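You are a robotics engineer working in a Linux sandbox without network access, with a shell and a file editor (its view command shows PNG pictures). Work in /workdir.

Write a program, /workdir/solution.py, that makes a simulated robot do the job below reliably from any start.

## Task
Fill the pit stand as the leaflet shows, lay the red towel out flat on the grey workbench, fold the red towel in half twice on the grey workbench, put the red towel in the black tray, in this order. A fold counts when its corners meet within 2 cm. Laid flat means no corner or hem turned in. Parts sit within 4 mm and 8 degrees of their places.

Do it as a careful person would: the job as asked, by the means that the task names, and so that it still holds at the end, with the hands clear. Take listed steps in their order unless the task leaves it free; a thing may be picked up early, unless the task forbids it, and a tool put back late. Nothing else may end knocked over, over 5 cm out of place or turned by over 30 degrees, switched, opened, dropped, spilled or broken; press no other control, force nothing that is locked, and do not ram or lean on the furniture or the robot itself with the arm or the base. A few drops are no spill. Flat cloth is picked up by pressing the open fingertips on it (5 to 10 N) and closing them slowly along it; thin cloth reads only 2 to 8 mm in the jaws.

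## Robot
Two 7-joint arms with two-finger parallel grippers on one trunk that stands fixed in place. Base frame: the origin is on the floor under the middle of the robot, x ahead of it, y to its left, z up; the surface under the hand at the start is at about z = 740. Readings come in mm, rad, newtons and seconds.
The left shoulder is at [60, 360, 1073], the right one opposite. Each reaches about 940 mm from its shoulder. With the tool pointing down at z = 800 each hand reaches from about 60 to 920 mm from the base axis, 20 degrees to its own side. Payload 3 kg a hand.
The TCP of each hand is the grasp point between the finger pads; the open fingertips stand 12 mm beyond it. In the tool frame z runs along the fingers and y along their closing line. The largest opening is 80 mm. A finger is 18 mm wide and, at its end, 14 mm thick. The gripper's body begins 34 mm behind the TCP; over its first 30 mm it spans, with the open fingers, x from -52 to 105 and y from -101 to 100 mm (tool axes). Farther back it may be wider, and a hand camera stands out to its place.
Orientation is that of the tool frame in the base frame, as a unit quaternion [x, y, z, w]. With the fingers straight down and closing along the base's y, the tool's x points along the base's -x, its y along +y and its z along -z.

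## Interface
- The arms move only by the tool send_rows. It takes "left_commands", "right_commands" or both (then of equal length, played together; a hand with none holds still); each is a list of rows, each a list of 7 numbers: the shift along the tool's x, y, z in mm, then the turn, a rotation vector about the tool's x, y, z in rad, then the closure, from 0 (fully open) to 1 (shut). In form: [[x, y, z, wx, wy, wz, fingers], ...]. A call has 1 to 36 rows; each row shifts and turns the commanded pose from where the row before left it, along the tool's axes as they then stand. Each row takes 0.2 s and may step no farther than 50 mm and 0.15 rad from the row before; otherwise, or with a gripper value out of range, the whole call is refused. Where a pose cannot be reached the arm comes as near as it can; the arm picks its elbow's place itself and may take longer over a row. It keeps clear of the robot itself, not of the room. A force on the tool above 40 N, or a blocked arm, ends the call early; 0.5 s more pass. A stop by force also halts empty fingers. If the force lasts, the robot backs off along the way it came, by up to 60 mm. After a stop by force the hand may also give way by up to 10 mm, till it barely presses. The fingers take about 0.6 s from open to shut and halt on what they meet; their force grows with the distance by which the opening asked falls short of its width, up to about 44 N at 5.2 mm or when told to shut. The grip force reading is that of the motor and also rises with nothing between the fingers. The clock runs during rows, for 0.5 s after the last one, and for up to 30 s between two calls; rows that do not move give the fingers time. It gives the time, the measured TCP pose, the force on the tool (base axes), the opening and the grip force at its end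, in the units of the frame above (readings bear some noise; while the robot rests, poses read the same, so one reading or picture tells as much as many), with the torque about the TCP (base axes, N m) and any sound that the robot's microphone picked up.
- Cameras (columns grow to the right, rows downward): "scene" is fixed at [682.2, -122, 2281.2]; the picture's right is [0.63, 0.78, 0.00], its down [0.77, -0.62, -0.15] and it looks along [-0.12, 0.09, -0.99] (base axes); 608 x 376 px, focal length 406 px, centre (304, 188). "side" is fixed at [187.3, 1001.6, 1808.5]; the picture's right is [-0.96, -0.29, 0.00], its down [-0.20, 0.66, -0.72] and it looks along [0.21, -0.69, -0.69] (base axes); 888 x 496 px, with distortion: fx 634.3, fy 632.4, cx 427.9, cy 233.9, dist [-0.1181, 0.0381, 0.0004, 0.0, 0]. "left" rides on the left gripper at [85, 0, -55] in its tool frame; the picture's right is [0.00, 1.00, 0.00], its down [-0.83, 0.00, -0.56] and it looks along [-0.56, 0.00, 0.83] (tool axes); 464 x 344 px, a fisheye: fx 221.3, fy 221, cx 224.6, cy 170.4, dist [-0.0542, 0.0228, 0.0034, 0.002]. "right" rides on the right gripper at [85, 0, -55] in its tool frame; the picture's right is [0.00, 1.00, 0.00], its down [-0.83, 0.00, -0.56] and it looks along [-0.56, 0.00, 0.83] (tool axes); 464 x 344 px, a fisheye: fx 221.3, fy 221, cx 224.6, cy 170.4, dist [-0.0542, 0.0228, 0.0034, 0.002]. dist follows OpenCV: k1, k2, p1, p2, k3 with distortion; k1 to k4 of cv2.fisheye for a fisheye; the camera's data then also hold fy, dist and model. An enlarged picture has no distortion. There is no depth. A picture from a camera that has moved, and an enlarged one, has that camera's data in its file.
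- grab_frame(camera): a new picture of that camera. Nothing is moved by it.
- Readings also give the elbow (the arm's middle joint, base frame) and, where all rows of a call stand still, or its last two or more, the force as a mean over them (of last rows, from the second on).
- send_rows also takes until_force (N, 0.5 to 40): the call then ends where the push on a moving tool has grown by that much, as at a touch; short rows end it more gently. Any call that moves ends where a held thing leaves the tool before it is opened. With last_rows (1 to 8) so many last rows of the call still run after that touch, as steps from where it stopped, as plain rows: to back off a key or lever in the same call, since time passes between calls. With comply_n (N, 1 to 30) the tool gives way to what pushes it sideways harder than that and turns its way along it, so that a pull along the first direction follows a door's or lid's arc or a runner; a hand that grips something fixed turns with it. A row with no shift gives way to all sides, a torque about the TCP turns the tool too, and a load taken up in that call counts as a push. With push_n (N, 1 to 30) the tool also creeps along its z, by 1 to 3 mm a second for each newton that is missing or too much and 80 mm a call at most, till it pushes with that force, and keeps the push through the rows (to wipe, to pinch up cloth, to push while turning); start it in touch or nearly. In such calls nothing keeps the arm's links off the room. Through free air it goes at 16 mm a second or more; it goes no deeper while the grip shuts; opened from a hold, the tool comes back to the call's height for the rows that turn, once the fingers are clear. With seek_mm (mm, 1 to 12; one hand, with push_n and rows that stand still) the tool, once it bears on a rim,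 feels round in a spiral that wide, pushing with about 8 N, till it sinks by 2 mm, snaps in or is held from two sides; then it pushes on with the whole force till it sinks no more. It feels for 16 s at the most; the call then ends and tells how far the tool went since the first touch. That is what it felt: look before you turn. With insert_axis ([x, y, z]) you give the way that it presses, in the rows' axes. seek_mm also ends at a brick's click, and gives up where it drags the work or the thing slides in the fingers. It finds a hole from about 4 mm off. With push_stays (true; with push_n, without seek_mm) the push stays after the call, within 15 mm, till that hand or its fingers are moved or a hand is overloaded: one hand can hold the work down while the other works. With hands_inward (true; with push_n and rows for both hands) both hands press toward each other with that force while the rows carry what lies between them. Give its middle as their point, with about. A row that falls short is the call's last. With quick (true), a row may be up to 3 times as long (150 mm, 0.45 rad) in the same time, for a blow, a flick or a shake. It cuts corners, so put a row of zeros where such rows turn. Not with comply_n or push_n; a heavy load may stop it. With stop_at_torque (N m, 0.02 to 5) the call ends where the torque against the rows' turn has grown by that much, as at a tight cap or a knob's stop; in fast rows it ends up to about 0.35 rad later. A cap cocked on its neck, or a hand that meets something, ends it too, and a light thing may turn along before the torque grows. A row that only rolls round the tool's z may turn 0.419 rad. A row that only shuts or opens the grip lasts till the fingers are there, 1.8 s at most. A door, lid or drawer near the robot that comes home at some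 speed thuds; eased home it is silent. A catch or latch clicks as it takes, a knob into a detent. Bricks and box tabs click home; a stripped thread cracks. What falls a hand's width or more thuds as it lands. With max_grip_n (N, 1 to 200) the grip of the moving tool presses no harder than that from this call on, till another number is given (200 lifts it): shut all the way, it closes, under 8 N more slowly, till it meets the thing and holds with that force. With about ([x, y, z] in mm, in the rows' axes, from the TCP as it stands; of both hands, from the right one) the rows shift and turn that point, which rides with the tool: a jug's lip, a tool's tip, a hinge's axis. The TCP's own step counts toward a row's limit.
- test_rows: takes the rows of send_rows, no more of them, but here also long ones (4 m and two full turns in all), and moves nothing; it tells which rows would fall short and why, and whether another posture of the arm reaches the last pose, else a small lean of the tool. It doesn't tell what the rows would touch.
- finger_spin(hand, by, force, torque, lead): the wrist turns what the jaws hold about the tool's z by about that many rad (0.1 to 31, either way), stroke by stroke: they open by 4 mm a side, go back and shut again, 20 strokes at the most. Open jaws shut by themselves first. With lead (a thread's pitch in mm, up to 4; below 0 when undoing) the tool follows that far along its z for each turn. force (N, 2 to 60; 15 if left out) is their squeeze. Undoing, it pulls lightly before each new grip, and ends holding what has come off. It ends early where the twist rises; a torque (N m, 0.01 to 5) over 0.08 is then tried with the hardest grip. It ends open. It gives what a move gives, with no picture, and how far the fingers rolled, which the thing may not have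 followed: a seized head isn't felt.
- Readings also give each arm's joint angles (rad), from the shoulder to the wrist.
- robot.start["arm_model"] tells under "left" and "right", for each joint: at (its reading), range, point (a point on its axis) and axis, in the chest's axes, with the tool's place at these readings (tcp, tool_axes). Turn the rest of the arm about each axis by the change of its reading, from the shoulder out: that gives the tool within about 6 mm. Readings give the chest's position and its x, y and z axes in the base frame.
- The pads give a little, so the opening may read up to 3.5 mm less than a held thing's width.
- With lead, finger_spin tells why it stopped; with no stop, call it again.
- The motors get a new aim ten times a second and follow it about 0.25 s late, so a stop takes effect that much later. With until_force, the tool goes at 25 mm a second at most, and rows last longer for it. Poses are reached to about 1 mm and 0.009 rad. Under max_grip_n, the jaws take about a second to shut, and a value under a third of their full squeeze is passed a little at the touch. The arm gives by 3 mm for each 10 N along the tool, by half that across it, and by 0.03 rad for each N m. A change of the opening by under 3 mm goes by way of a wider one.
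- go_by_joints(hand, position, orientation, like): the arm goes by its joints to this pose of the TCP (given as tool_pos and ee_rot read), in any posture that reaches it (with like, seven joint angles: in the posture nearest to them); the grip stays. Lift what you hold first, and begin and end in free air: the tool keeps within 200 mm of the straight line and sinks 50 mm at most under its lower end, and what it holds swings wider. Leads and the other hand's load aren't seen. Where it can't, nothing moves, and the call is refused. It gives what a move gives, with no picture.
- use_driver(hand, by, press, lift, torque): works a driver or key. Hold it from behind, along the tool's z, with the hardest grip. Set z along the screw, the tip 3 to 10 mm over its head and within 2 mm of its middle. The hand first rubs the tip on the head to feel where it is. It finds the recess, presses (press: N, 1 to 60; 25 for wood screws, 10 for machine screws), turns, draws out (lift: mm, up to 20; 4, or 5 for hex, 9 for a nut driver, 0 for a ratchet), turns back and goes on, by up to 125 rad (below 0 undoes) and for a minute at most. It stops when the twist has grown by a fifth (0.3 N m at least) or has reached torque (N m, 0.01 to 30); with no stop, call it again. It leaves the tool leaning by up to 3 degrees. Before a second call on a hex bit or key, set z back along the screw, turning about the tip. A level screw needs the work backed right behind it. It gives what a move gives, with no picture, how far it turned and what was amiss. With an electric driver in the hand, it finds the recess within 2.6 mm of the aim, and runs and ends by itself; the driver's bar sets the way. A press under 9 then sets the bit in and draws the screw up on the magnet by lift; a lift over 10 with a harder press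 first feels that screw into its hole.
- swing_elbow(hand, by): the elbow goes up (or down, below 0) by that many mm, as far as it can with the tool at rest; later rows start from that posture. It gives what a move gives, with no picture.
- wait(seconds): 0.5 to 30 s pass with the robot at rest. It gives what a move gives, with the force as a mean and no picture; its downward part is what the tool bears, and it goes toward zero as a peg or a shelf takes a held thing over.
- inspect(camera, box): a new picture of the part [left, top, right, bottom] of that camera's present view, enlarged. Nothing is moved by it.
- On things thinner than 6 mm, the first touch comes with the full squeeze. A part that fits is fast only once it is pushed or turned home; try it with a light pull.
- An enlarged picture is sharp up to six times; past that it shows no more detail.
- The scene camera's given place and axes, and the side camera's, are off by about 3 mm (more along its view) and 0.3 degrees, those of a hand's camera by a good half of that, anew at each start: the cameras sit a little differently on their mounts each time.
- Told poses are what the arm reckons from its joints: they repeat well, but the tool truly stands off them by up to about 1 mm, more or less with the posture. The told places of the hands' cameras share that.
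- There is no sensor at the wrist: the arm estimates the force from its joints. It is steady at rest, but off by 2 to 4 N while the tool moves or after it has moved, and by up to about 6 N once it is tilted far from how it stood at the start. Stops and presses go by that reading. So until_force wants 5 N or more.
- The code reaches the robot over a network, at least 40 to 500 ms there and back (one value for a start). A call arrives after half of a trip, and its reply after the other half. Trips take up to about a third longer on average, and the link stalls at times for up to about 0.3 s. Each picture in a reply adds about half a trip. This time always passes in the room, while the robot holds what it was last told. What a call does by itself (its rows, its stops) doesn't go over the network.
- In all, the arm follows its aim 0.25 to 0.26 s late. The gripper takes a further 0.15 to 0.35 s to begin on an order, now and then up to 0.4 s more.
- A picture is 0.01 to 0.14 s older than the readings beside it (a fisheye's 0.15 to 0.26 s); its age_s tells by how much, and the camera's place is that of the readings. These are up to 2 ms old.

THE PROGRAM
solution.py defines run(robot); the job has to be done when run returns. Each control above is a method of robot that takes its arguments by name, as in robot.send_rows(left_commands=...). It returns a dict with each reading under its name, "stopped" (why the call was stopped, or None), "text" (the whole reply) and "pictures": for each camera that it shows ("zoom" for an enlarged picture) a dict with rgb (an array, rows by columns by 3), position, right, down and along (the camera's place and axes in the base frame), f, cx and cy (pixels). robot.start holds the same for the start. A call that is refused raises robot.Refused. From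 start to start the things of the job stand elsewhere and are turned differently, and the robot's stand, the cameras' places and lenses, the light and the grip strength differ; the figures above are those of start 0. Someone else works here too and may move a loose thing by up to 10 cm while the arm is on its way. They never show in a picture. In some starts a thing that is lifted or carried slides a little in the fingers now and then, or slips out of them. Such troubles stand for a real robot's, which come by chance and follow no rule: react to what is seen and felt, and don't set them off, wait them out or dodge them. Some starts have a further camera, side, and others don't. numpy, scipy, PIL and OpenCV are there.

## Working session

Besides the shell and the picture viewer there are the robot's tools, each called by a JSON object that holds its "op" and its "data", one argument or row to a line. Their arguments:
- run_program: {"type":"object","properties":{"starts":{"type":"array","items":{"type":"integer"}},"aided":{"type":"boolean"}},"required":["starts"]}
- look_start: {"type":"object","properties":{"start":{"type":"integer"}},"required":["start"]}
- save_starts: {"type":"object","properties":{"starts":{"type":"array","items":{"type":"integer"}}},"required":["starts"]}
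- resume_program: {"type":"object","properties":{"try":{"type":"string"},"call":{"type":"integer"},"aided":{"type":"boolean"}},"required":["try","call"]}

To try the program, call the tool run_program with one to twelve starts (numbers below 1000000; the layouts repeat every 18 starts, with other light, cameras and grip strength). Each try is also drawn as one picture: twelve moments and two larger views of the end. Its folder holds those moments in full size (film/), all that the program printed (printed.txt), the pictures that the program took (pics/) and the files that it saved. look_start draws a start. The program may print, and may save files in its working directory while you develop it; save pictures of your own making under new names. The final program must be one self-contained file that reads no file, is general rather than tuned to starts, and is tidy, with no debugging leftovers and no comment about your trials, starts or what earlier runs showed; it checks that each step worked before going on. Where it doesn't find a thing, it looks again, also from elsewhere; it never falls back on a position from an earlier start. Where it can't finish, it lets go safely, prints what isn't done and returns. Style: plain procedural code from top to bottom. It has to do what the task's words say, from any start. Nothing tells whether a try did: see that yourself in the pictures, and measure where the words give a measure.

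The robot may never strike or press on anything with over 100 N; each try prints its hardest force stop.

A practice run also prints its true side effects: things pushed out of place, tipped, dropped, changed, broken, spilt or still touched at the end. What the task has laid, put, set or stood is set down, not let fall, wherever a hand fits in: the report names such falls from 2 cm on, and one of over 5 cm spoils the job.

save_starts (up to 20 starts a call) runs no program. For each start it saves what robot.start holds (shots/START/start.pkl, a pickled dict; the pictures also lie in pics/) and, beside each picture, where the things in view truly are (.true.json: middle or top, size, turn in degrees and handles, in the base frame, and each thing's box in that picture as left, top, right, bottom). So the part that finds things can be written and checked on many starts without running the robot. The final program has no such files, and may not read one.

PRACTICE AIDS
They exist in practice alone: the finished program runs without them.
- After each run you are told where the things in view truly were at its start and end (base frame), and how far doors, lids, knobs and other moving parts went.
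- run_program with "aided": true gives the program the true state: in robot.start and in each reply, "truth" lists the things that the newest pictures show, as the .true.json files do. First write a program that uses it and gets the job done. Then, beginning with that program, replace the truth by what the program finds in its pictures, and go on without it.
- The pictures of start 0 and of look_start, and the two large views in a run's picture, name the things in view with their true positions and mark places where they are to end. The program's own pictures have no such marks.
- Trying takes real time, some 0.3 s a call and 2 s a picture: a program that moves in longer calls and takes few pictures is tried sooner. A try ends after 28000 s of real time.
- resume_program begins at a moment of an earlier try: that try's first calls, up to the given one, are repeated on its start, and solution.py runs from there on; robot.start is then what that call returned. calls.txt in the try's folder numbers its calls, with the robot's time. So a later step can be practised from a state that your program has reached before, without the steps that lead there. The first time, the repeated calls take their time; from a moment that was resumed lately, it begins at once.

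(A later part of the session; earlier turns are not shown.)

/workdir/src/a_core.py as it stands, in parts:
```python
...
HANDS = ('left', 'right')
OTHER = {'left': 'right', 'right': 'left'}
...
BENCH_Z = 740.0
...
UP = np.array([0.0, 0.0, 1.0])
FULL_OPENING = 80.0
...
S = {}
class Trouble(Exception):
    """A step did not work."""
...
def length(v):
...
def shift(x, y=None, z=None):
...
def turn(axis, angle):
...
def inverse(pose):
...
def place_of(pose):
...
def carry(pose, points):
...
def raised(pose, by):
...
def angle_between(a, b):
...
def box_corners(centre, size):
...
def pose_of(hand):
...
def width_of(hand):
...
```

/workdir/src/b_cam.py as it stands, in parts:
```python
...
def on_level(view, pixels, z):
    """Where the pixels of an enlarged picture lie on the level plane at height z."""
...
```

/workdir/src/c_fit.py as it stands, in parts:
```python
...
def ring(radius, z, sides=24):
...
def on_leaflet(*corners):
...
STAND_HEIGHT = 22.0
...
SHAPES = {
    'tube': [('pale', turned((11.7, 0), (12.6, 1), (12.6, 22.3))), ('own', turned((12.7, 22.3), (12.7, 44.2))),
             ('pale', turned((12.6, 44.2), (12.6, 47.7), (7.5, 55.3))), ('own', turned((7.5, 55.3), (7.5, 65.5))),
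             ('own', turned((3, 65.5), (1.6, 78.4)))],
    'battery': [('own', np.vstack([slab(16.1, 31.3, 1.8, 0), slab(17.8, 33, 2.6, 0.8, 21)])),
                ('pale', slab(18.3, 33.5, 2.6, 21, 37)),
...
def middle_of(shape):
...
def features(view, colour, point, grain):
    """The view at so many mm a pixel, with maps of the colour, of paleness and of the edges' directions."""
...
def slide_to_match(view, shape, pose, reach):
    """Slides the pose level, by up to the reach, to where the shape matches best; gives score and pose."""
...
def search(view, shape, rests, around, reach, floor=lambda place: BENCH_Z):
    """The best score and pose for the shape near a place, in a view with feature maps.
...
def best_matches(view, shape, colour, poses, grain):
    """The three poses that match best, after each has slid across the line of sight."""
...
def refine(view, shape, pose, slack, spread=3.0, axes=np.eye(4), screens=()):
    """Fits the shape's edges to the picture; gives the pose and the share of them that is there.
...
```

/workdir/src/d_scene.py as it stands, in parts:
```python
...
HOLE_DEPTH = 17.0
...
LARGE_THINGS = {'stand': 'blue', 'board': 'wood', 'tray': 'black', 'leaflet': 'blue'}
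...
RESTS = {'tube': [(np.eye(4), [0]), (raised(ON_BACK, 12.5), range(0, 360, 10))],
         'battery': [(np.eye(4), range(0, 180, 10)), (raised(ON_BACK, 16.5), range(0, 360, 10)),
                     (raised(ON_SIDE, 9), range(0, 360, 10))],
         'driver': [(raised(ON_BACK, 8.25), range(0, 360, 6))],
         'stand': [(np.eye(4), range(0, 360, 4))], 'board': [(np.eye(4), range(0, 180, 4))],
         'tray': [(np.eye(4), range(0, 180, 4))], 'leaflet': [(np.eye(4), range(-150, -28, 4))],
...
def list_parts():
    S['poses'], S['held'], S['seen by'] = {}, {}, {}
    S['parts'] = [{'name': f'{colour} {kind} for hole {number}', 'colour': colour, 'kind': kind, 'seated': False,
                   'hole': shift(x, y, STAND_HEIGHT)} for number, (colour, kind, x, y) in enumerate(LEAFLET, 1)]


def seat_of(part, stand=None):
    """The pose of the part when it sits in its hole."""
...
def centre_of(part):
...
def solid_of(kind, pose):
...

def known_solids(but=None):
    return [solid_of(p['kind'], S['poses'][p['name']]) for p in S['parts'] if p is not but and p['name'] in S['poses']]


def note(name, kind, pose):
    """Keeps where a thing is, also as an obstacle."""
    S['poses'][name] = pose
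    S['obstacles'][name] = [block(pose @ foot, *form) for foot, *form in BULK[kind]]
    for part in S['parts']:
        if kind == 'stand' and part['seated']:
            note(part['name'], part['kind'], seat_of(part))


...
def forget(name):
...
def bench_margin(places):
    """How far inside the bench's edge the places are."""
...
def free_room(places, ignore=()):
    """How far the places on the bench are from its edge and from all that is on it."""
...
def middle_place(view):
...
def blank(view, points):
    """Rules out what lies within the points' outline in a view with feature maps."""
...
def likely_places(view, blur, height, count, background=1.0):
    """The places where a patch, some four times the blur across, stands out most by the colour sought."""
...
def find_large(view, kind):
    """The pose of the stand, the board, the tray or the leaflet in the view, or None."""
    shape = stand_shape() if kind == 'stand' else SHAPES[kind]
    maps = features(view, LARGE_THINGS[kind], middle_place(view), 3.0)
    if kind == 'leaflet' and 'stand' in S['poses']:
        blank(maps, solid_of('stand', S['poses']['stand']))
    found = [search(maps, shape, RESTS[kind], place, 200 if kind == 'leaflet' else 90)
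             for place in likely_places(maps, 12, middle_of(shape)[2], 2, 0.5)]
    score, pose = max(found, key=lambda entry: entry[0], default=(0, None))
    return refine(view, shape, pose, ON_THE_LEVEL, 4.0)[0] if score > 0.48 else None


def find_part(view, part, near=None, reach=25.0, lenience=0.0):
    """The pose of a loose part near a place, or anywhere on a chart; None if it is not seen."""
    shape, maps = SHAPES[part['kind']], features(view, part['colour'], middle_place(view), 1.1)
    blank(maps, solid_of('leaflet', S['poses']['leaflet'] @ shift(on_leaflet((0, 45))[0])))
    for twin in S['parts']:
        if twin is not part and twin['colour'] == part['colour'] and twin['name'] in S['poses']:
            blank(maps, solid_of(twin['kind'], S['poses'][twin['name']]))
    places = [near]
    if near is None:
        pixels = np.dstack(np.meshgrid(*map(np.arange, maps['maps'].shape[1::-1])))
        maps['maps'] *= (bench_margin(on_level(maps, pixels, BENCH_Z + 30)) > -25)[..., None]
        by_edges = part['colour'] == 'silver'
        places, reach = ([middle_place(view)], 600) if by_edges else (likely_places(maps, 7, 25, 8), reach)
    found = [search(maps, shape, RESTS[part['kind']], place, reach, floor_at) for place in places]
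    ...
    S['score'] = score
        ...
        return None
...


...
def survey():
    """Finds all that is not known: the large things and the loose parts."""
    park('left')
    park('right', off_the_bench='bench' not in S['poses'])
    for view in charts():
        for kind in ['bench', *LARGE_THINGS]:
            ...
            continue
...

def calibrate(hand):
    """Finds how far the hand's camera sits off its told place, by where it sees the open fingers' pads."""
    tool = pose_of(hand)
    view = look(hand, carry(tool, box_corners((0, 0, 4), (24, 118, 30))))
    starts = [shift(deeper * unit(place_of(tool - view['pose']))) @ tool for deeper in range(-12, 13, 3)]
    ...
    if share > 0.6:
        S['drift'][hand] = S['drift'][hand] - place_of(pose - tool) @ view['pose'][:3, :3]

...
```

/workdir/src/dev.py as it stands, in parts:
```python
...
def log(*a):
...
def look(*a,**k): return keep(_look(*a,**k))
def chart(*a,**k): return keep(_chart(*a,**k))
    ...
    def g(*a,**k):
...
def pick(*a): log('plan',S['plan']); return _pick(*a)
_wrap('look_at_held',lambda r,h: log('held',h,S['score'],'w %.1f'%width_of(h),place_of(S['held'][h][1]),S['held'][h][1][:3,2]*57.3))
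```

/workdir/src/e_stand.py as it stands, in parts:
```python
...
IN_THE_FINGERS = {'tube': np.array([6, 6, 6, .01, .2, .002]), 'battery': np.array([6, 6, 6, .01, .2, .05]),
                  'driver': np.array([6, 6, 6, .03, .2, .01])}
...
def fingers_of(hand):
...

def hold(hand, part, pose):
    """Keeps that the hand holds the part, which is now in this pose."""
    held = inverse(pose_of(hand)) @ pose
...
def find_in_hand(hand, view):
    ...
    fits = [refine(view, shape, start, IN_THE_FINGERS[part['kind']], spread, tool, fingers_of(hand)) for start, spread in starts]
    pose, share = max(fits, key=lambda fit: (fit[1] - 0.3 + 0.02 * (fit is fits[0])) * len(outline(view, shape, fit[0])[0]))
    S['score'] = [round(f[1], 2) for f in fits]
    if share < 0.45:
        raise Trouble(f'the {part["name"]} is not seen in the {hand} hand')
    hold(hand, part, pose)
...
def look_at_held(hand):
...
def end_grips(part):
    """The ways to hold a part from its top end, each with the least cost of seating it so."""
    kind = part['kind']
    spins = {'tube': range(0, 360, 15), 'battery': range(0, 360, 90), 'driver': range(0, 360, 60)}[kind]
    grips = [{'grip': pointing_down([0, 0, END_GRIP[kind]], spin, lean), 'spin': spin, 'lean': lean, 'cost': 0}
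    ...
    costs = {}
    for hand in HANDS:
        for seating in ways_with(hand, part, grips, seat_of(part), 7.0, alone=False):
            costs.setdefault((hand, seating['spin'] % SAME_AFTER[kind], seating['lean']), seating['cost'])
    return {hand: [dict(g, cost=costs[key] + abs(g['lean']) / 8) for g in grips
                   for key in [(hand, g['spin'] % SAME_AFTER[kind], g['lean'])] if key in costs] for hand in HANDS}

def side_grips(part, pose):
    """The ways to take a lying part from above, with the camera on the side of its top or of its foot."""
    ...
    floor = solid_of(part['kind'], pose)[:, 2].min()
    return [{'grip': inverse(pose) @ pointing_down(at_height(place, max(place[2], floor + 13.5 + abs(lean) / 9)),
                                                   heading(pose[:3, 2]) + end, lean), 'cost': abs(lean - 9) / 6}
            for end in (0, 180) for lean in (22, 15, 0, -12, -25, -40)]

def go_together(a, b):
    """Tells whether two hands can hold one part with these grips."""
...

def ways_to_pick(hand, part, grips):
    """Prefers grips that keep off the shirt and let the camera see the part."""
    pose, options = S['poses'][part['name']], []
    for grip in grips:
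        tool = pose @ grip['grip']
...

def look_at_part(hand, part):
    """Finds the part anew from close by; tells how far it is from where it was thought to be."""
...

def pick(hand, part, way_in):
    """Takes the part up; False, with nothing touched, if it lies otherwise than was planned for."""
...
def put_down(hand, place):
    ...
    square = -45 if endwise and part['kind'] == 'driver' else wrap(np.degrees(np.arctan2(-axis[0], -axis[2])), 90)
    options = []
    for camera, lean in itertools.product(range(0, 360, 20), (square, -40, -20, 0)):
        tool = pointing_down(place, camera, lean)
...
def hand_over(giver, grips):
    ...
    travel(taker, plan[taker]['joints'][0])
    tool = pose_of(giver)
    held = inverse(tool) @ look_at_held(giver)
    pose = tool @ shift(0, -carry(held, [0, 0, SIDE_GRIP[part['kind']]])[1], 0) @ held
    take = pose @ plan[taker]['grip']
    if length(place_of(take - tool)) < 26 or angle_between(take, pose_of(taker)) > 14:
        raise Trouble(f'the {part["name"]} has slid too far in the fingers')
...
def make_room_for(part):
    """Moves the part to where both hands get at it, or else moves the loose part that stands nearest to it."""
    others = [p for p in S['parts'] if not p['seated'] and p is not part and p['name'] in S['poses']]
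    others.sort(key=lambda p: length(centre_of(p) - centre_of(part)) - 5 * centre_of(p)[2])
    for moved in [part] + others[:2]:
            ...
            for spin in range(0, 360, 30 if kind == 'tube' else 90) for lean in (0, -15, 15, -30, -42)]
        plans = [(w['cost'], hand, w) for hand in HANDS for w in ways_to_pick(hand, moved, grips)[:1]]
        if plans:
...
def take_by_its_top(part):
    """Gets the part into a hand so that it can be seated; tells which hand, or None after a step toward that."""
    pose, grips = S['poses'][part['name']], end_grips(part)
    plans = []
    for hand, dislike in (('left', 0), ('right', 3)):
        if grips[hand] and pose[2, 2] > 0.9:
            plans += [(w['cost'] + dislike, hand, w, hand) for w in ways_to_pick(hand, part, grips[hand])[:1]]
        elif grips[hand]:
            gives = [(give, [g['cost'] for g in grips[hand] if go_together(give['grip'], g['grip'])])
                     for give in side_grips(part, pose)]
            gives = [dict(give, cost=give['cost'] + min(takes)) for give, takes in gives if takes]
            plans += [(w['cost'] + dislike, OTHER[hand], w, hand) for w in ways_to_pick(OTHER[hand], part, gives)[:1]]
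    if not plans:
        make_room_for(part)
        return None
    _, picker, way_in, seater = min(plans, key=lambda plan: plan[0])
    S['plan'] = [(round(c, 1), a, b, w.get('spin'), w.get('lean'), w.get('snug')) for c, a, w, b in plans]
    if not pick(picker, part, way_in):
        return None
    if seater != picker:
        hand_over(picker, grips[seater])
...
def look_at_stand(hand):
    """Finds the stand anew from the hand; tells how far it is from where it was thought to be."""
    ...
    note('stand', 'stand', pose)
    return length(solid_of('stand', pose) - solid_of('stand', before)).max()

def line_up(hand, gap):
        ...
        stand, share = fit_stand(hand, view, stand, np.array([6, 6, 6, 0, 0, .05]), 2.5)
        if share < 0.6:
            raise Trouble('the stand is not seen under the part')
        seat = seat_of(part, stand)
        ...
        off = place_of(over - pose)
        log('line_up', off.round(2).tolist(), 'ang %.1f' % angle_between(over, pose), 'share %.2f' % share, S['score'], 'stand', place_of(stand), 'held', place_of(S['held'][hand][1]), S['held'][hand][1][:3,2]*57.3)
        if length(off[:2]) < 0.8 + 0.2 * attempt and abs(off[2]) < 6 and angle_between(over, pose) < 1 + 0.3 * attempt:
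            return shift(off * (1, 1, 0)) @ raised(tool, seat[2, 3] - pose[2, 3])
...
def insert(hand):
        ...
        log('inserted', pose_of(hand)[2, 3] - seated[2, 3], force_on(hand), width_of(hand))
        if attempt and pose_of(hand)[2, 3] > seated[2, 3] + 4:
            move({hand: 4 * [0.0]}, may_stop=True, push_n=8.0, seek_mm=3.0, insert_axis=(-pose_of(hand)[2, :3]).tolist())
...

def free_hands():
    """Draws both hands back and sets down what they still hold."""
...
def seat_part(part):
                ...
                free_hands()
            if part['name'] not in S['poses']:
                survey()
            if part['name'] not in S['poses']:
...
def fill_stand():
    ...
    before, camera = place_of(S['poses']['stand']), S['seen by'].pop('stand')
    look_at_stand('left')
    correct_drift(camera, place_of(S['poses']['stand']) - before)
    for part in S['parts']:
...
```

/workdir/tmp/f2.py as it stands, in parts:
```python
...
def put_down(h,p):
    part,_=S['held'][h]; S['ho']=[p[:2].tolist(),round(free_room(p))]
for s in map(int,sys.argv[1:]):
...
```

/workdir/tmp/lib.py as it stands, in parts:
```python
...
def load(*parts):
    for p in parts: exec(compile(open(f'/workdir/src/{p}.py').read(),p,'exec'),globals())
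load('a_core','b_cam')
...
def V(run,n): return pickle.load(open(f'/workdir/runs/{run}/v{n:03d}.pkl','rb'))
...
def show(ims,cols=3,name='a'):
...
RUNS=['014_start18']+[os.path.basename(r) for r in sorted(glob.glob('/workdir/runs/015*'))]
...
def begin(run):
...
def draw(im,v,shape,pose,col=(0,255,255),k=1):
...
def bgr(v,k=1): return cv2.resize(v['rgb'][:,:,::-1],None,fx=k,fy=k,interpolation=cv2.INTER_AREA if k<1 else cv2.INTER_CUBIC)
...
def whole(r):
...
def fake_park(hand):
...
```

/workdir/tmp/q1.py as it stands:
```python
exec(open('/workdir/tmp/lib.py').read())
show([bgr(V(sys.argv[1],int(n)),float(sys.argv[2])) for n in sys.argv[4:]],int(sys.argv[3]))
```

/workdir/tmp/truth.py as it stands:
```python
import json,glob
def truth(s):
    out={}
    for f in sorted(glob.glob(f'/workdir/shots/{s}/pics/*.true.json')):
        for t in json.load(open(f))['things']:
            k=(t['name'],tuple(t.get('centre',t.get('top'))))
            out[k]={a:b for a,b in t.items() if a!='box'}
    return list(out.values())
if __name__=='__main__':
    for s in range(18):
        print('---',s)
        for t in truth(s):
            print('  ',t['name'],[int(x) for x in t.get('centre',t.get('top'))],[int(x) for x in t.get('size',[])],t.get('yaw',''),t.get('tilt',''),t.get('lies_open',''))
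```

```bash
cd /workdir && python3 - <<'E'
def rep(a,b,n=1):
    global s
    assert s.count(a)>=1,a
    s=s.replace(a,b) if n==0 else s.replace(a,b,n)
def between(a,b,new):
    global s
    i=s.index(a); j=s.index(b,i); s=s[:i]+new+s[j:]
p='src/e_stand.py'; s=open(p).read()
between("    pose, share = max(fits, key=lambda fit: (fit[1] - 0.3","    hold(hand, part, pose)\n    return pose",'''    pose, share = max(fits, key=lambda fit: fit[1] - 0.005 * apart(part['kind'], fit[0], tool @ held))
    S['score'] = [round(f[1], 2) for f in fits]
    if share < 0.45:
        raise Trouble(f'the {part["name"]} is not seen in the {hand} hand')
''')
rep("max(place[2], floor + 13.5 + abs(lean) / 9)","max(place[2], floor + 12.3 + min(abs(lean), 25) / 10)")
rep("'cost': abs(lean - 9) / 6}","'cost': abs(lean) / 5}")
rep("for lean in (22, 15, 0, -12, -25, -40)]","for lean in (22, 12, 0, -12, -25, -40)]")
between("def look_at_part(","def pick(",'''def alike(kind, pose):
    """The poses in which a resting part looks as it does in this one."""
    middle = shift(carry(pose, middle_of(SHAPES[kind])))
    step = 180 if kind == 'battery' else 3 if pose[2, 2] > 0.9 else 360
    return [middle @ turn(UP, spin) @ inverse(middle) @ pose for spin in range(0, 360, step)]


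def look_at_part(hand, part):
    """Finds the part and its neighbours anew from close by; tells how far it is from where it was thought to be."""
    before, centre = S['poses'][part['name']], centre_of(part)
    view = look(hand, box_corners(centre, (150, 150, 70)))
    for other in S['parts']:
        if other is not part and other['name'] in S['poses'] and not other['seated'] and length(centre_of(other) - centre) < 70:
            pose = find_part(view, other, centre_of(other), 12)
            if pose is not None:
                note(other['name'], other['kind'], pose)
    pose = find_part(view, part, centre, lenience=0.1)
    if pose is None:
        pose = find_part(chart(hand, (centre[:2] - 220).astype(int), (centre[:2] + 220).astype(int), 1.6), part)
    if pose is None:
        forget(part['name'])
        raise Trouble(f'the {part["name"]} is no longer where it was')
    pose = min(alike(part['kind'], pose), key=lambda p: angle_between(p, before))
    note(part['name'], part['kind'], pose)
    return apart(part['kind'], pose, before)


''')
between("    tool = pose_of(giver)\n    held = inverse(tool) @ look_at_held(giver)","    take = pose @ plan[taker]['grip']",'''    tool, pose = pose_of(giver), look_at_held(giver)
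    view = look(taker, carry(pose, box_corners(middle_of(SHAPES[part['kind']]), (70, 70, 120))))
    starts = [pose @ shift(0, 0, slid) for slid in (0, -4, 4, -8, 8)]
    fits = [refine(view, SHAPES[part['kind']], start, IN_THE_FINGERS[part['kind']], 1.2, tool, fingers_of(giver))
            for start in [pose] + best_matches(view, SHAPES[part['kind']], part['colour'], starts, 0.7)]
    log('taker', [round(f[1], 2) for f in fits], err(part, pose, tool), [err(part, f[0], tool) for f in fits])
    pose, _ = max(fits + [(pose, 0.5)], key=lambda fit: fit[1] - 0.005 * apart(part['kind'], fit[0], pose))
''')
rep("if length(place_of(take - tool)) < 26 or angle_between(take, pose_of(taker)) > 14:","if length(place_of(take - tool)) < 25 or angle_between(take, pose_of(taker)) > 14:")
rep("    others = [p for p in S['parts'] if not p['seated'] and p is not part and p['name'] in S['poses']]\n","    others = neighbours(part, 130)\n")
rep('''    for other in S['parts']:
        if other is not part and other['name'] in S['poses'] and not other['seated'] and length(centre_of(other) - centre) < 70:
            pose = find_part(view, other, centre_of(other), 12)
            if pose is not None:
                note(other['name'], other['kind'], pose)
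''','''    for other in neighbours(part, 70):
        pose = find_part(view, other, centre_of(other), 12)
        if pose is not None:
            note(other['name'], other['kind'], pose)
''')
rep("def look_at_part(",'''def neighbours(part, within):
    loose = [p for p in S['parts'] if p is not part and p['name'] in S['poses'] and not p['seated']]
    return [p for p in loose if length(centre_of(p) - centre_of(part)) < within]


def look_at_part(''')
between("    pose, grips = S['poses'][part['name']], end_grips(part)","    if not pick(picker",'''    pose, grips = S['poses'][part['name']], end_grips(part)
    plans = []
    for hand, dislike in (('left', 0), ('right', 3)):
        if pose[2, 2] > 0.9:
            plans += [(w['cost'] + dislike, hand, w, hand, pose) for w in ways_to_pick(hand, part, pose, grips[hand])[:1]]
            continue
        for lying in alike(part['kind'], pose):
            gives = [(give, [g['cost'] for g in grips[hand] if go_together(give['grip'], g['grip'])])
                     for give in side_grips(part, lying)]
            gives = [dict(give, cost=give['cost'] + min(takes) + dislike) for give, takes in gives if takes]
            plans += [(w['cost'], OTHER[hand], w, hand, lying) for w in ways_to_pick(OTHER[hand], part, lying, gives)[:1]]
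    if not plans:
        make_room_for(part)
        return None
    _, picker, way_in, seater, pose = min(plans, key=lambda plan: plan[0])
    S['plan'] = [(round(c, 1), a, b, w.get('spin'), w.get('lean'), w.get('snug')) for c, a, w, b, _ in plans]
    note(part['name'], part['kind'], pose)
''')
rep("def ways_to_pick(hand, part, grips):","def ways_to_pick(hand, part, pose, grips):")
rep("    pose, options = S['poses'][part['name']], []\n","    options = []\n")
rep("ways_to_pick(hand, moved, grips)","ways_to_pick(hand, moved, pose, grips)")
rep("+ end, lean), 'cost'","+ end, lean), 'spin': end, 'lean': lean, 'cost'")
rep("    return length(solid_of('stand', pose) - solid_of('stand', before)).max()","    return apart('stand', pose, before)")
rep("        if share < 0.6:\n            raise Trouble('the stand is not seen under","        if share < 0.45:\n            raise Trouble('the stand is not seen under")
rep("if attempt and pose_of(hand)[2, 3] > seated[2, 3] + 4:","if pose_of(hand)[2, 3] > seated[2, 3] + 4:")
rep("S['held'][hand][1][:3,2]*57.3)\n        if length(off","S['held'][hand][1][:3,2]*57.3, err(part, pose, tool))\n        if length(off")
between("    kind = part['kind']\n    view = look(hand, np.vstack([solid_of(kind, raised(seat","def free_hands",'''    seat = seat_of(part)
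    view = look(hand, np.vstack([solid_of(part['kind'], raised(seat, 10)), carry(seat, ring(60, HOLE_DEPTH))]))
    shown = [(paint, np.maximum(corners, (-99, -99, HOLE_DEPTH))) for paint, corners in SHAPES[part['kind']]]
    score, _ = slide_to_match(features(view, part['colour'], place_of(seat), 1.1), shown, seat, 5)
    log('sits %.2f' % score)
    return score > 0.4


''')
rep("    look_at_stand('left')\n    correct_drift","    calibrate('left')\n    look_at_stand('left')\n    correct_drift")
open(p,'w').write(s)
p='src/d_scene.py'; s=open(p).read()
between("def known_solids(","def note(",'''def apart(kind, a, b):
    """How far any point of the thing moves from one pose to the other."""
    return length(solid_of(kind, a) - solid_of(kind, b)).max()


''')
rep("    tool = pose_of(hand)\n    view = look(hand, carry(tool, box_corners((0, 0, 4)","    if S['drift'][hand].any() or width_of(hand) < FULL_OPENING - 1:\n        return\n    tool = pose_of(hand)\n    view = look(hand, carry(tool, box_corners((0, 0, 4)")
rep("S['drift'][hand] = S['drift'][hand] - place_of(pose - tool)","S['drift'][hand] = place_of(tool - pose)")
rep('''    park('left')
    park('right', off_the_bench='bench' not in S['poses'])
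''','''    for hand in HANDS:
        calibrate(hand)
        park(hand, off_the_bench=True)
        calibrate(hand)
''')
open(p,'w').write(s)
p='src/dev.py'; s=open(p).read()
s+='''def err(part,pose,tool):
    c=carry(pose,middle_of(SHAPES[part['kind']])); ts=[t for t in S.get('lasttruth') or [] if part['kind'] in t['name']]
    if not ts: return ''
    t=min(ts,key=lambda t:length(t['centre']-c)); tilt=np.degrees(np.arccos(np.clip(pose[2,2],-1,1)))
    return 'err %.1f %.1f %.1f / %.0f'%(*((c-t['centre'])@tool[:3,:3]),min(tilt-t['tilt'],tilt-180+t['tilt'],key=abs))
'''
rep("S['held'][h][1][:3,2]*57.3))","S['held'][h][1][:3,2]*57.3,err(S['held'][h][0],r,pose_of(h))))")
open(p,'w').write(s)
p='tmp/f2.py'; s=open(p).read()
rep("    part,_=S['held'][h]; S['ho']=[p[:2].tolist(),round(free_room(p))]","    part,_=S['held'][h]; S['ho']=[p[:2].tolist(),round(free_room(p))]; note(part['name'],part['kind'],shift(p)@RESTS[part['kind']][0][0])")
open(p,'w').write(s)
E
cat > tmp/q9.py <<'E'
exec(open('/workdir/tmp/lib.py').read())
run='017_start48'; begin(run); list_parts()
park=lambda *a,**k:None; calibrate=park; charts=lambda: [V(run,1)]
survey(); print({k:place_of(p) for k,p in S['poses'].items()})
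for p in S['parts'][:9]: p['seated']=True
note('stand','stand',S['poses']['stand']); fake_park('right'); fake_park('left')
p=S['parts'][9]; g=end_grips(p); print({h:sorted({(x['spin']%60,x['lean'],round(x['cost'],1)) for x in g[h]}) for h in g})
pose=S['poses'][p['name']]
for h in HANDS: print(h,sorted({(w['spin'],w['lean']) for w in ways_to_pick(h,p,pose,side_grips(p,pose))}))
E
python3 tmp/q9.py; grep silver runs/017_start48/log.txt | head -3
```

```text
{'bench': array([765.97,  43.82, 740.  ]), 'stand': array([456.52, 306.82, 740.  ]), 'board': array([628.04, 293.44, 740.  ]), 'tray': array([ 499.77, -245.35,  740.  ]), 'leaflet': array([834.21, 213.5 , 740.  ]), 'red tube for hole 1': array([487.43,   4.8 , 740.  ]), 'yellow tube for hole 2': array([757.17, 221.12, 740.  ]), 'green tube for hole 3': array([682.59,  89.5 , 740.  ]), 'black battery for hole 4': array([689.  , 113.51, 756.5 ]), 'black battery for hole 5': array([776.41, 347.01, 740.  ]), 'purple driver for hole 6': array([640.78, 288.08, 754.25]), 'orange driver for hole 7': array([640.13, 384.46, 754.25]), 'teal driver for hole 8': array([640.25, 190.49, 754.25]), 'pink driver for hole 9': array([640.21, 336.16, 754.25]), 'silver driver for hole 10': array([832.38,  95.1 , 748.25])}
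{'left': [(0, -34, np.float64(6.1)), (0, -24, np.float64(4.9)), (0, -12, np.float64(3.5)), (0, 0, np.float64(2.1)), (0, 12, np.float64(3.6))], 'right': [(0, -24, np.float64(8.2))]}
left []
right []
   5.6 #14 find silver driver for hole 10 scene 0.74 (array([840.2, 191.8, 748.3]), array([0.2, 1. , 0. ]))
 800.2 #480 PART silver driver for hole 10
 800.2 #480 TROUBLE no hand can get at the silver driver for hole 10
```

```bash
cd /workdir && cat > tmp/q9.py <<'E'
exec(open('/workdir/tmp/lib.py').read())
ims=[]
for run in ('017_start48','016_start36'):
    begin(run); list_parts()
    park=lambda *a,**k:None; calibrate=park; charts=lambda: [V(run,1)]
    survey(); v=V(run,1); im=bgr(v)
    for k in LARGE_THINGS: draw(im,v,SHAPES[k],S['poses'][k])
    draw(im,v,SHAPES['driver'],S['poses'][S['parts'][9]['name']],(0,0,255)); ims.append(im[60:800,150:950])
    print(find_part(v,S['parts'][9],place_of(S['poses']['board']),130) is not None,S['score'])
show(ims,2)
E
python3 tmp/q9.py
```

```text
True 0.7588269710540771
True 0.7503005862236023
```

View /workdir/tmp/a.png

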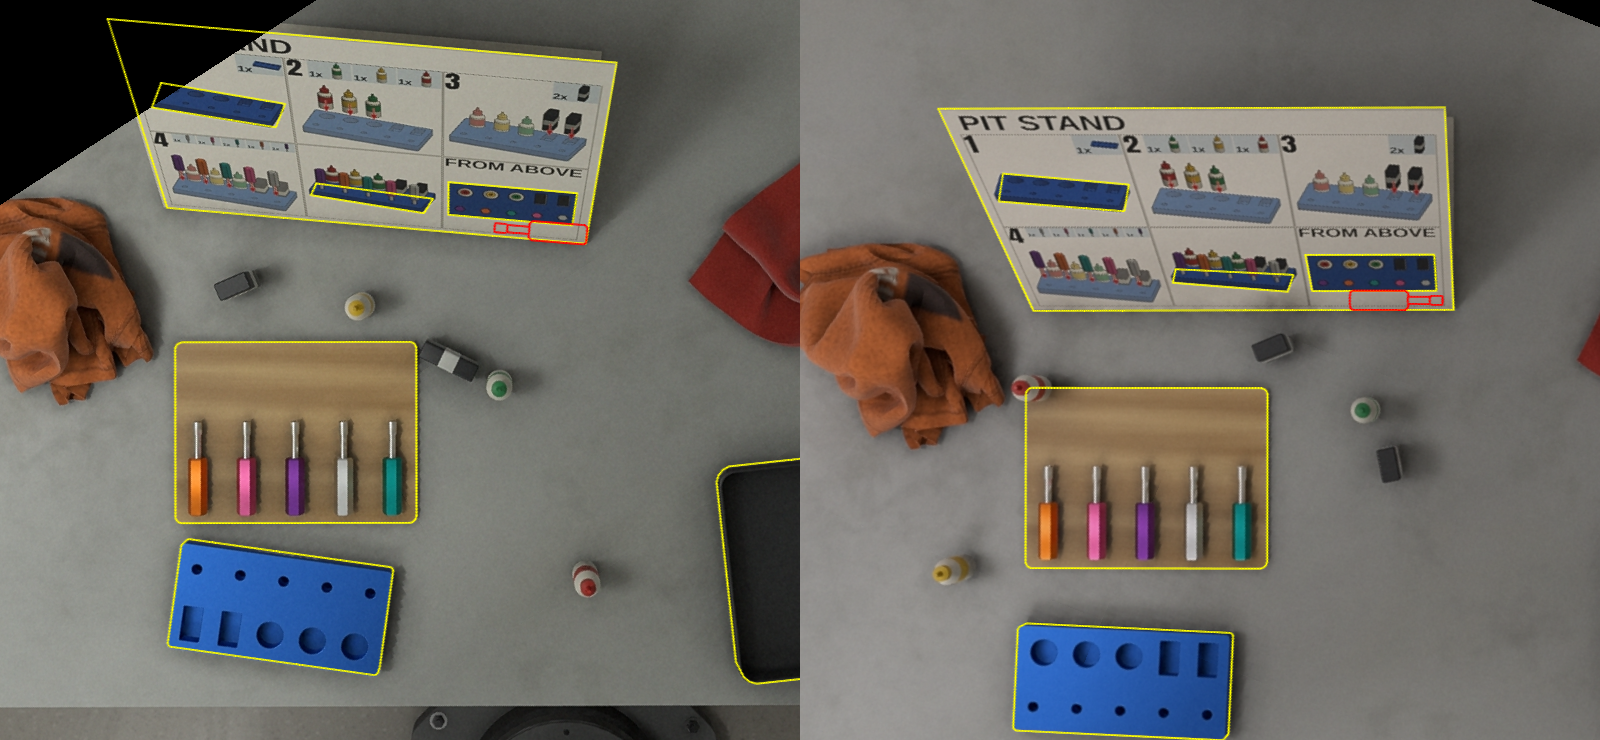

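```bash
cd /workdir && cat > tmp/ed.py <<'E'
def edit(path):
    global s,p
    if 'p' in globals(): open(p,'w').write(s)
    p=path and '/workdir/src/'+path+'.py'
    if p: s=open(p).read()
def rep(a,b,n=1):
    global s
    assert s.count(a)>=1,a
    s=s.replace(a,b) if n==0 else s.replace(a,b,n)
def between(a,b,new):
    global s
    i=s.index(a); j=s.index(b,i) if b else len(s); s=s[:i]+new+s[j:]
E
python3 - <<'E'
exec(open('/workdir/tmp/ed.py').read())
edit('d_scene')
rep("    blank(maps, solid_of('leaflet', S['poses']['leaflet'] @ shift(on_leaflet((0, 45))[0])))\n",
"""    before_leaflet = -6 if part['kind'] == 'driver' else 45
    blank(maps, solid_of('leaflet', S['poses']['leaflet'] @ shift(on_leaflet((0, before_leaflet))[0])))
""")
between("    places = [near]\n","    score, pose = max(found, key=lambda entry: entry[0], default=(0, None))\n    S['score']",'''    places = [(near, reach)]
    if near is None:
        pixels = np.dstack(np.meshgrid(*map(np.arange, maps['maps'].shape[1::-1])))
        maps['maps'] *= (bench_margin(on_level(maps, pixels, BENCH_Z + 30)) > -25)[..., None]
        for pose in part['not at']:
            blank(maps, solid_of(part['kind'], pose))
        places = [(place, reach) for place in likely_places(maps, 7, 25, 8)]
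        if part['colour'] == 'silver':
            places = [(middle_place(view), 600), (place_of(S['poses'].get('board', S['poses']['bench'])), 130)]
    found = [search(maps, shape, RESTS[part['kind']], *place, floor_at) for place in places]
''')
rep("'seated': False,\n                   'hole'","'seated': False,\n                   'not at': [], 'hole'")
rep("shift(x, y, STAND_HEIGHT)} for number","shift(x, y, STAND_HEIGHT)}\n                  for number")
edit('e_stand')
rep("        forget(part['name'])\n        raise Trouble(f'the {part[\"name\"]} is no longer","        forget(part['name'])\n        part['not at'] = [before]\n        raise Trouble(f'the {part[\"name\"]} is no longer")
rep("""            if part['name'] not in S['poses']:
                raise Trouble""","""                part['not at'] = []
            if part['name'] not in S['poses']:
                raise Trouble""")
edit(None)
E
cat > tmp/q9.py <<'E'
exec(open('/workdir/tmp/lib.py').read())
fp=find_part; sc=[]
def find_part(*a,**k):
    r=fp(*a,**k); sc.append(S['score']); return r
for run in (RUNS+['017_start48','016_start36','017_start51'])[int(sys.argv[1])::2]:
    T=begin(run); list_parts(); sc.clear()
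    park=lambda *a,**k:None; calibrate=park; charts=lambda: [whole(run) if run<'016' else V(run,1)]
    t0=time.time(); survey(); e=[]
    for p in S['parts']:
        e.append(min(length(t['centre']-centre_of(p)) for t in T if p['kind'] in t['name'] and (p['colour'] in t['name'] or p['kind']=='battery')) if p['name'] in S['poses'] else -1)
    print(run,[k for k in LARGE_THINGS if k not in S['poses']],np.round(e).astype(int),np.array(sc)[[3,4,9]],round(time.time()-t0))
E
(OMP_NUM_THREADS=1 python3 tmp/q9.py 0 > tmp/o1 2>&1 &  OMP_NUM_THREADS=1 python3 tmp/q9.py 1 > tmp/o2 2>&1; wait); cat tmp/o1 tmp/o2
(OMP_NUM_THREADS=1 python3 tmp/f2.py 0 1 2 3 4 5 6 7 8 > tmp/o1 2>&1 &  OMP_NUM_THREADS=1 python3 tmp/f2.py 9 10 11 12 13 14 15 16 17 > tmp/o2 2>&1; wait); cat tmp/o1 tmp/o2 | sed -E 's/\|[0-9]+ l>l [0-9]+\/(0|-?12) /./g; s/ for hole//g'
```

```text
014_start18 [] [1 1 2 2 2 4 3 4 4 5] [0.87 0.8  0.74] 33
015_start20 [] [ 8  8  8  7 -1  6  6  6  6  4] [0.74 0.55 0.82] 33
015_start22 [] [3 3 4 4 3 3 4 4 4 4] [0.86 0.85 0.82] 34
015_start24 [] [ 8  9  9  8  9  9 10  8  9  9] [0.9  0.89 0.79] 33
015_start28 [] [4 4 3 3 3 5 5 4 5 5] [0.97 0.92 0.8 ] 32
015_start32 [] [ 2  2  2  3 -1  3  3  3  3  3] [0.72 0.49 0.8 ] 34
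015_start34 [] [5 2 2 3 4 4 4 4 4 4] [0.93 0.78 0.86] 32
016_start36 [] [3 3 6 3 3 3 3 2 3 3] [0.9  0.85 0.8 ] 34
015_start19 [] [ 9 10  9 10 10 10 11 10 10 11] [0.94 0.9  0.89] 34
015_start21 [] [3 4 3 3 3 3 2 3 2 3] [0.84 0.79 0.84] 34
015_start23 [] [7 6 6 7 7 6 6 6 6 6] [0.96 0.84 0.83] 34
015_start27 [] [6 7 6 8 6 6 7 6 6 6] [0.92 0.77 0.82] 32
015_start30 [] [ 9 10  9  9 10 10 10 10 10 10] [0.95 0.85 0.84] 32
015_start33 [] [14 13 16 16 15 13 13 13 13 13] [0.96 0.94 0.8 ] 34
017_start48 [] [2 3 5 3 4 2 2 1 2 2] [0.76 0.76 0.76] 33
017_start51 [] [4 5 5 4 3 5 5 4 5 3] [0.95 0.94 0.83] 35
 0 .....|8 r>l 180/0 8 |8 l>r 180/0 5 |8 r>l 180/0 8 |7 l>r 180/0 6 |5 r>l 180/0 7 19s
 1 .....|6 r>l 180/0 6 |11 l>r 180/-12 6 |6 r>l 180/0 6 |7 r>l 0/-12 7 |4 r>l 180/0 6 18s
 2 .....|13 l>r 180/0 9 |11 l>r 180/0 7 |6 r>l 180/0 6 |7 l>r 180/0 6 |7 r>l 0/-12 8 15s
 3 ...|8 l>l 180/-34 |6 r>r 0/0 |13 l>r 180/0 9 |10 l>r 180/0 7 |9 l>r 180/0 6 |6 l>r 180/0 6 |7 l>r 180/0 6 14s
 4 .....|7 r>l 180/0 7 |8 l>r 180/0 5 |7 r>l 180/0 8 |7 l>r 180/0 6 |5 r>l 180/0 7 17s
 5 .|7 r>r 270/0 ...|8 l>r 180/0 5 |8 l>r 180/0 5 |8 l>r 180/0 5 |7 l>r 180/0 6 |7 l>r 180/0 6 16s
 6 .....|9 r>l 180/0 8 |11 l>r 180/0 8 |10 l>r 180/0 7 |9 l>r 180/-12 7 |6 l>r 180/0 6 14s
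 7 .....|8 r>l 180/0 8 |8 l>r 180/0 5 |7 r>l 180/0 7 |7 l>r 180/0 6 |6 r>l 0/-12 8 17s
 8 .....|4 l>N purple driver 6/0 [[485.0, 30.0], 122] |4 l>N orange driver 7/0 [[485.0, 30.0], 122] |9 r>l 180/12 6 |11 l>r 180/-12 8 |7 l>r 180/0 6 12s
 9 ...|9 r>r 180/12 |1 l>N black battery 5/None [[515.0, 0.0], 153] |10 r>l 0/0 12 |8 l>r 180/0 5 |11 l>r 180/-12 6 |9 l>r 180/-12 7 |8 r>l 0/-12 9 17s
10 .....|8 l>r 180/0 5 |8 l>r 180/0 5 |8 l>r 180/0 5 |7 l>r 180/0 6 |7 l>r 180/0 6 19s
11 .....|9 r>l 0/-12 8 |11 l>r 180/-12 6 |7 r>l 180/0 7 |8 r>l 0/-12 9 |7 r>l 0/-12 8 15s
12 ....|6 r>l 180/12 7 |8 l>r 180/0 5 |8 l>r 180/0 5 |6 r>l 180/0 6 |10 l>r 180/0 8 |8 r>l 0/-12 7 18s
13 .....|10 r>l 0/0 12 |11 l>r 180/-12 6 |8 l>r 180/0 5 |8 r>l 0/-12 9 |8 r>l 0/0 12 16s
14 |9 l>l 165/-34 ....|13 l>r 0/0 12 |12 l>r 180/-12 7 |11 l>r 180/-12 6 |10 l>r 180/-12 7 |9 r>l 0/0 13 13s
15 ..|1 l>N black battery 4/None [[495.0, 480.0], 75] ..|9 r>l 180/-12 8 |7 r>l 180/0 7 |6 r>l 180/0 7 |4 r>l 180/0 7 |7 r>l 0/-12 7 16s
16 ...|8 l>r 180/0 7 |1 l>N black battery 5/None [[515.0, 0.0], 120] |8 r>l 180/0 8 |8 l>r 180/0 5 |8 r>l 180/0 8 |7 l>r 180/0 6 |5 r>l 180/0 7 19s
17 ..|6 r>r 45/0 |9 r>r 180/12 |7 r>r 0/0 |5 r>l 180/0 6 |6 r>l 180/0 6 |6 r>l 180/0 7 |5 r>l 180/0 7 |6 r>l 180/0 8 17s
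```

```bash
cd /workdir && cat > tmp/sum.py <<'E'
import sys,re,glob,numpy as np
np.set_printoptions(precision=1,suppress=True,linewidth=200)
for run in sorted(glob.glob('/workdir/runs/'+sys.argv[1]+'*')):
    o=[];last='';E={};sits=[]
    for l in open(run+'/log.txt'):
        w=l.split()
        if len(w)<3 or not w[1].startswith('#'): continue
        if w[2]=='PART' and w[-1]!=last: last=w[-1]; o.append('|'+last+'@'+w[0].split('.')[0])
        if w[2]=='inserted': o.append('%.0f'%float(w[3]))
        if 'since the first touch' in l: o.append('sk'+l.split('touch: ')[1].strip().replace(' ',''))
        if w[2] in('TROUBLE','NOT') or 'heard' in l: o.append('<%s %s>'%(w[0].split('.')[0],re.sub(r'the \w+ \w+ for hole \d+','it',' '.join(w[3:]))))
        if w[2]=='sits': sits.append(float(w[3]))
        if w[2]=='line_up' and 'err' in l: E.setdefault('lu',[]).append([float(x) for x in l.split('err')[-1].replace('/','').split()])
    print(run.split('/')[-1],' '.join(o),'sits',sits and min(sits),{k:np.abs(v).max(0) for k,v in E.items()})
E
./mk a_core b_cam c_fit d_scene e_stand dev x1
```

```text
(no output)
```

{"op": "run_program", "data": {
  "starts": [36,48,51,45],
  "aided": true
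}}

```text
start 36: the program ran to its end; ended at 479 s after 275 calls; force stops 0; side effects: none; picture: runs/018_start36/film.png
truly, at the start (base frame, mm): pit stand middle [379.0, 261.0, 751.0], turned -93.0 degrees; red oil tube middle [669.0, 347.0, 785.0], turned -147.0 degrees; yellow oil tube middle [491.0, 424.0, 779.0], turned -97.0 degrees; green oil tube middle [648.0, 21.0, 779.0], turned -144.0 degrees; hard case battery middle [595.0, -4.0, 769.0], turned 101.0 degrees; hard case battery middle [709.0, 110.0, 769.0], turned 22.0 degrees; purple nut driver middle [546.0, 240.0, 754.0], turned -90.0 degrees; orange nut driver middle [546.0, 336.0, 754.0], turned -90.0 degrees; teal nut driver middle [546.0, 144.0, 754.0], turned -90.0 degrees; pink nut driver middle [546.0, 288.0, 754.0], turned -90.0 degrees; silver nut driver middle [546.0, 192.0, 754.0], turned -90.0 degrees; red towel middle [719.0, -340.0, 758.0], its own corners [[694.0, -332.0, 743.0], [641.0, -429.0, 743.0], [859.0, -381.0, 744.0], [698.0, -188.0, 744.0]], 38% lying open; grey workbench top [720.0, -10.0, 740.0], turned 90.0 degrees; towel tray top [439.0, -352.0, 744.0], turned -89.0 degrees; pit kit board middle [580.0, 240.0, 743.0], turned -90.0 degrees; black tray middle [439.0, -352.0, 755.0], turned -89.0 degrees
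truly, at the end (base frame, mm): pit stand middle [379.0, 261.0, 751.0], turned -93.0 degrees; red oil tube middle [408.0, 338.0, 784.0], turned -54.0 degrees; yellow oil tube middle [407.0, 296.0, 784.0], turned 168.0 degrees; green oil tube middle [405.0, 254.0, 784.0], turned -121.0 degrees; hard case battery middle [403.0, 214.0, 774.0], turned 88.0 degrees; hard case battery middle [402.0, 175.0, 774.0], turned 87.0 degrees; purple nut driver middle [355.0, 348.0, 791.0], turned 88.0 degrees; orange nut driver middle [353.0, 305.0, 791.0], turned 28.0 degrees; teal nut driver middle [352.0, 262.0, 791.0], turned 148.0 degrees; pink nut driver middle [350.0, 220.0, 791.0], turned 28.0 degrees; silver nut driver middle [347.0, 176.0, 791.0], turned 147.0 degrees; red towel middle [719.0, -340.0, 758.0], its own corners [[694.0, -332.0, 743.0], [641.0, -429.0, 743.0], [859.0, -381.0, 744.0], [698.0, -188.0, 744.0]], 38% lying open; grey workbench top [720.0, -10.0, 740.0], turned 90.0 degrees; towel tray top [439.0, -352.0, 744.0], turned -89.0 degrees; black tray middle [439.0, -352.0, 755.0], turned -89.0 degrees; pit kit board middle [580.0, 239.0, 743.0], turned -90.0 degrees

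start 48: the program ran to its end; ended at 595 s after 367 calls; force stops 0; side effects: none; picture: runs/018_start48/film.png
truly, at the start (base frame, mm): pit stand middle [458.0, 304.0, 751.0], turned 82.0 degrees; red oil tube middle [488.0, 3.0, 779.0], turned 92.0 degrees; yellow oil tube middle [756.0, 224.0, 779.0], turned 127.0 degrees; green oil tube middle [678.0, 88.0, 779.0], turned -8.0 degrees; hard case battery middle [777.0, 344.0, 769.0], turned 23.0 degrees; hard case battery middle [702.0, 137.0, 756.0], turned 154.0 degrees; purple nut driver middle [596.0, 290.0, 754.0], turned -90.0 degrees; orange nut driver middle [596.0, 386.0, 754.0], turned -90.0 degrees; teal nut driver middle [596.0, 194.0, 754.0], turned -90.0 degrees; pink nut driver middle [596.0, 338.0, 754.0], turned -90.0 degrees; silver nut driver middle [596.0, 242.0, 754.0], turned -90.0 degrees; red towel middle [786.0, -248.0, 758.0], its own corners [[753.0, -239.0, 743.0], [704.0, -335.0, 743.0], [933.0, -281.0, 744.0], [779.0, -100.0, 744.0]], 37% lying open; grey workbench top [770.0, 40.0, 740.0], turned 90.0 degrees; towel tray top [500.0, -246.0, 744.0], turned -84.0 degrees; pit kit board middle [630.0, 290.0, 743.0], turned -90.0 degrees; black tray middle [500.0, -246.0, 755.0], turned -84.0 degrees
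truly, at the end (base frame, mm): pit stand middle [458.0, 304.0, 751.0], turned 82.0 degrees; red oil tube middle [421.0, 231.0, 784.0], turned 142.0 degrees; yellow oil tube middle [426.0, 272.0, 784.0], turned -172.0 degrees; green oil tube middle [433.0, 313.0, 784.0], turned -28.0 degrees; hard case battery middle [439.0, 353.0, 774.0], turned 82.0 degrees; hard case battery middle [444.0, 391.0, 774.0], turned 82.0 degrees; purple nut driver middle [473.0, 215.0, 791.0], turned 81.0 degrees; orange nut driver middle [479.0, 258.0, 791.0], turned 21.0 degrees; teal nut driver middle [485.0, 300.0, 791.0], turned 141.0 degrees; pink nut driver middle [491.0, 343.0, 791.0], turned -39.0 degrees; silver nut driver middle [497.0, 386.0, 791.0], turned -158.0 degrees; red towel middle [786.0, -248.0, 758.0], its own corners [[753.0, -239.0, 743.0], [704.0, -335.0, 743.0], [933.0, -281.0, 744.0], [779.0, -100.0, 744.0]], 37% lying open; grey workbench top [770.0, 40.0, 740.0], turned 90.0 degrees; towel tray top [500.0, -246.0, 744.0], turned -84.0 degrees; pit kit board middle [630.0, 291.0, 743.0], turned -90.0 degrees; black tray middle [500.0, -246.0, 755.0], turned -84.0 degrees

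start 51: the program ran to its end; ended at 659 s after 469 calls; force stops 1, the hardest at 40 N; side effects: nut driver teal is still touched; picture: runs/018_start51/film.png
truly, at the start (base frame, mm): pit stand middle [351.0, 114.0, 751.0], turned -102.0 degrees; red oil tube middle [364.0, 268.0, 779.0], turned 78.0 degrees; yellow oil tube middle [423.0, 361.0, 779.0], turned -43.0 degrees; green oil tube middle [671.0, 334.0, 753.0], turned -80.0 degrees; hard case battery middle [649.0, 236.0, 769.0], turned -18.0 degrees; hard case battery middle [614.0, 44.0, 769.0], turned 69.0 degrees; purple nut driver middle [496.0, 190.0, 754.0], turned -90.0 degrees; orange nut driver middle [496.0, 286.0, 754.0], turned -90.0 degrees; teal nut driver middle [496.0, 94.0, 754.0], turned -90.0 degrees; pink nut driver middle [496.0, 238.0, 754.0], turned -90.0 degrees; silver nut driver middle [496.0, 142.0, 754.0], turned -90.0 degrees; red towel middle [691.0, -433.0, 758.0], its own corners [[673.0, -415.0, 743.0], [582.0, -474.0, 743.0], [805.0, -529.0, 744.0], [739.0, -288.0, 744.0]], 37% lying open; grey workbench top [670.0, -60.0, 740.0], turned 90.0 degrees; towel tray top [412.0, -332.0, 744.0], turned -93.0 degrees; pit kit board middle [530.0, 190.0, 743.0], turned -90.0 degrees; pit stand leaflet middle [822.0, 93.0, 873.0], turned -95.0 degrees
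truly, at the end (base frame, mm): pit stand middle [351.0, 111.0, 751.0], turned -102.0 degrees; red oil tube middle [393.0, 182.0, 784.0], turned 18.0 degrees; yellow oil tube middle [384.0, 142.0, 784.0], turned 169.0 degrees; green oil tube middle [374.0, 100.0, 784.0], turned -134.0 degrees; hard case battery middle [366.0, 61.0, 774.0], turned -102.0 degrees; hard case battery middle [358.0, 24.0, 774.0], turned 78.0 degrees; purple nut driver middle [342.0, 201.0, 791.0], turned 78.0 degrees; orange nut driver middle [332.0, 160.0, 791.0], turned 138.0 degrees; teal nut driver middle [509.0, -211.0, 1131.0], turned -101.0 degrees; pink nut driver middle [496.0, 246.0, 754.0], turned -89.0 degrees; silver nut driver middle [496.0, 150.0, 754.0], turned -89.0 degrees; red towel middle [691.0, -433.0, 758.0], its own corners [[673.0, -415.0, 743.0], [582.0, -474.0, 743.0], [805.0, -529.0, 744.0], [739.0, -288.0, 744.0]], 37% lying open; grey workbench top [670.0, -60.0, 740.0], turned 90.0 degrees; towel tray top [412.0, -332.0, 744.0], turned -93.0 degrees; black tray middle [412.0, -332.0, 755.0], turned -93.0 degrees
Trouble('the teal driver for hole 8 is not seen')

start 45: the program ran to its end; ended at 446 s after 241 calls; force stops 0; side effects: none; picture: runs/018_start45/film.png
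truly, at the start (base frame, mm): pit stand middle [355.0, 290.0, 751.0], turned -90.0 degrees; red oil tube middle [630.0, 122.0, 779.0], turned 15.0 degrees; yellow oil tube middle [665.0, 214.0, 779.0], turned 144.0 degrees; green oil tube middle [678.0, 303.0, 779.0], turned 95.0 degrees; hard case battery middle [275.0, 328.0, 769.0], turned 21.0 degrees; hard case battery middle [681.0, 389.0, 769.0], turned 72.0 degrees; purple nut driver middle [496.0, 290.0, 754.0], turned -90.0 degrees; orange nut driver middle [496.0, 386.0, 754.0], turned -90.0 degrees; teal nut driver middle [496.0, 194.0, 754.0], turned -90.0 degrees; pink nut driver middle [496.0, 338.0, 754.0], turned -90.0 degrees; silver nut driver middle [496.0, 242.0, 754.0], turned -90.0 degrees; red towel middle [686.0, -309.0, 758.0], its own corners [[666.0, -287.0, 743.0], [573.0, -346.0, 743.0], [814.0, -394.0, 744.0], [749.0, -176.0, 744.0]], 37% lying open; grey workbench top [670.0, 40.0, 740.0], turned 90.0 degrees; towel tray top [395.0, -267.0, 744.0], turned -87.0 degrees; pit stand leaflet middle [838.0, 211.0, 873.0], turned -84.0 degrees; pit kit board middle [530.0, 290.0, 743.0], turned -90.0 degrees
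truly, at the end (base frame, mm): pit stand middle [355.0, 290.0, 751.0], turned -90.0 degrees; red oil tube middle [381.0, 368.0, 784.0], turned -134.0 degrees; yellow oil tube middle [381.0, 326.0, 784.0], turned 31.0 degrees; green oil tube middle [380.0, 284.0, 784.0], turned 138.0 degrees; hard case battery middle [275.0, 328.0, 769.0], turned 21.0 degrees; hard case battery middle [381.0, 244.0, 774.0], turned 90.0 degrees; purple nut driver middle [496.0, 290.0, 754.0], turned -90.0 degrees; orange nut driver middle [496.0, 386.0, 754.0], turned -90.0 degrees; teal nut driver middle [496.0, 194.0, 754.0], turned -90.0 degrees; pink nut driver middle [496.0, 338.0, 754.0], turned -90.0 degrees; silver nut driver middle [496.0, 242.0, 754.0], turned -90.0 degrees; red towel middle [686.0, -309.0, 758.0], its own corners [[666.0, -287.0, 743.0], [573.0, -346.0, 743.0], [814.0, -394.0, 744.0], [749.0, -176.0, 744.0]], 37% lying open; grey workbench top [670.0, 40.0, 740.0], turned 90.0 degrees; towel tray top [395.0, -267.0, 744.0], turned -87.0 degrees
Trouble('the right arm has no clear way')
```

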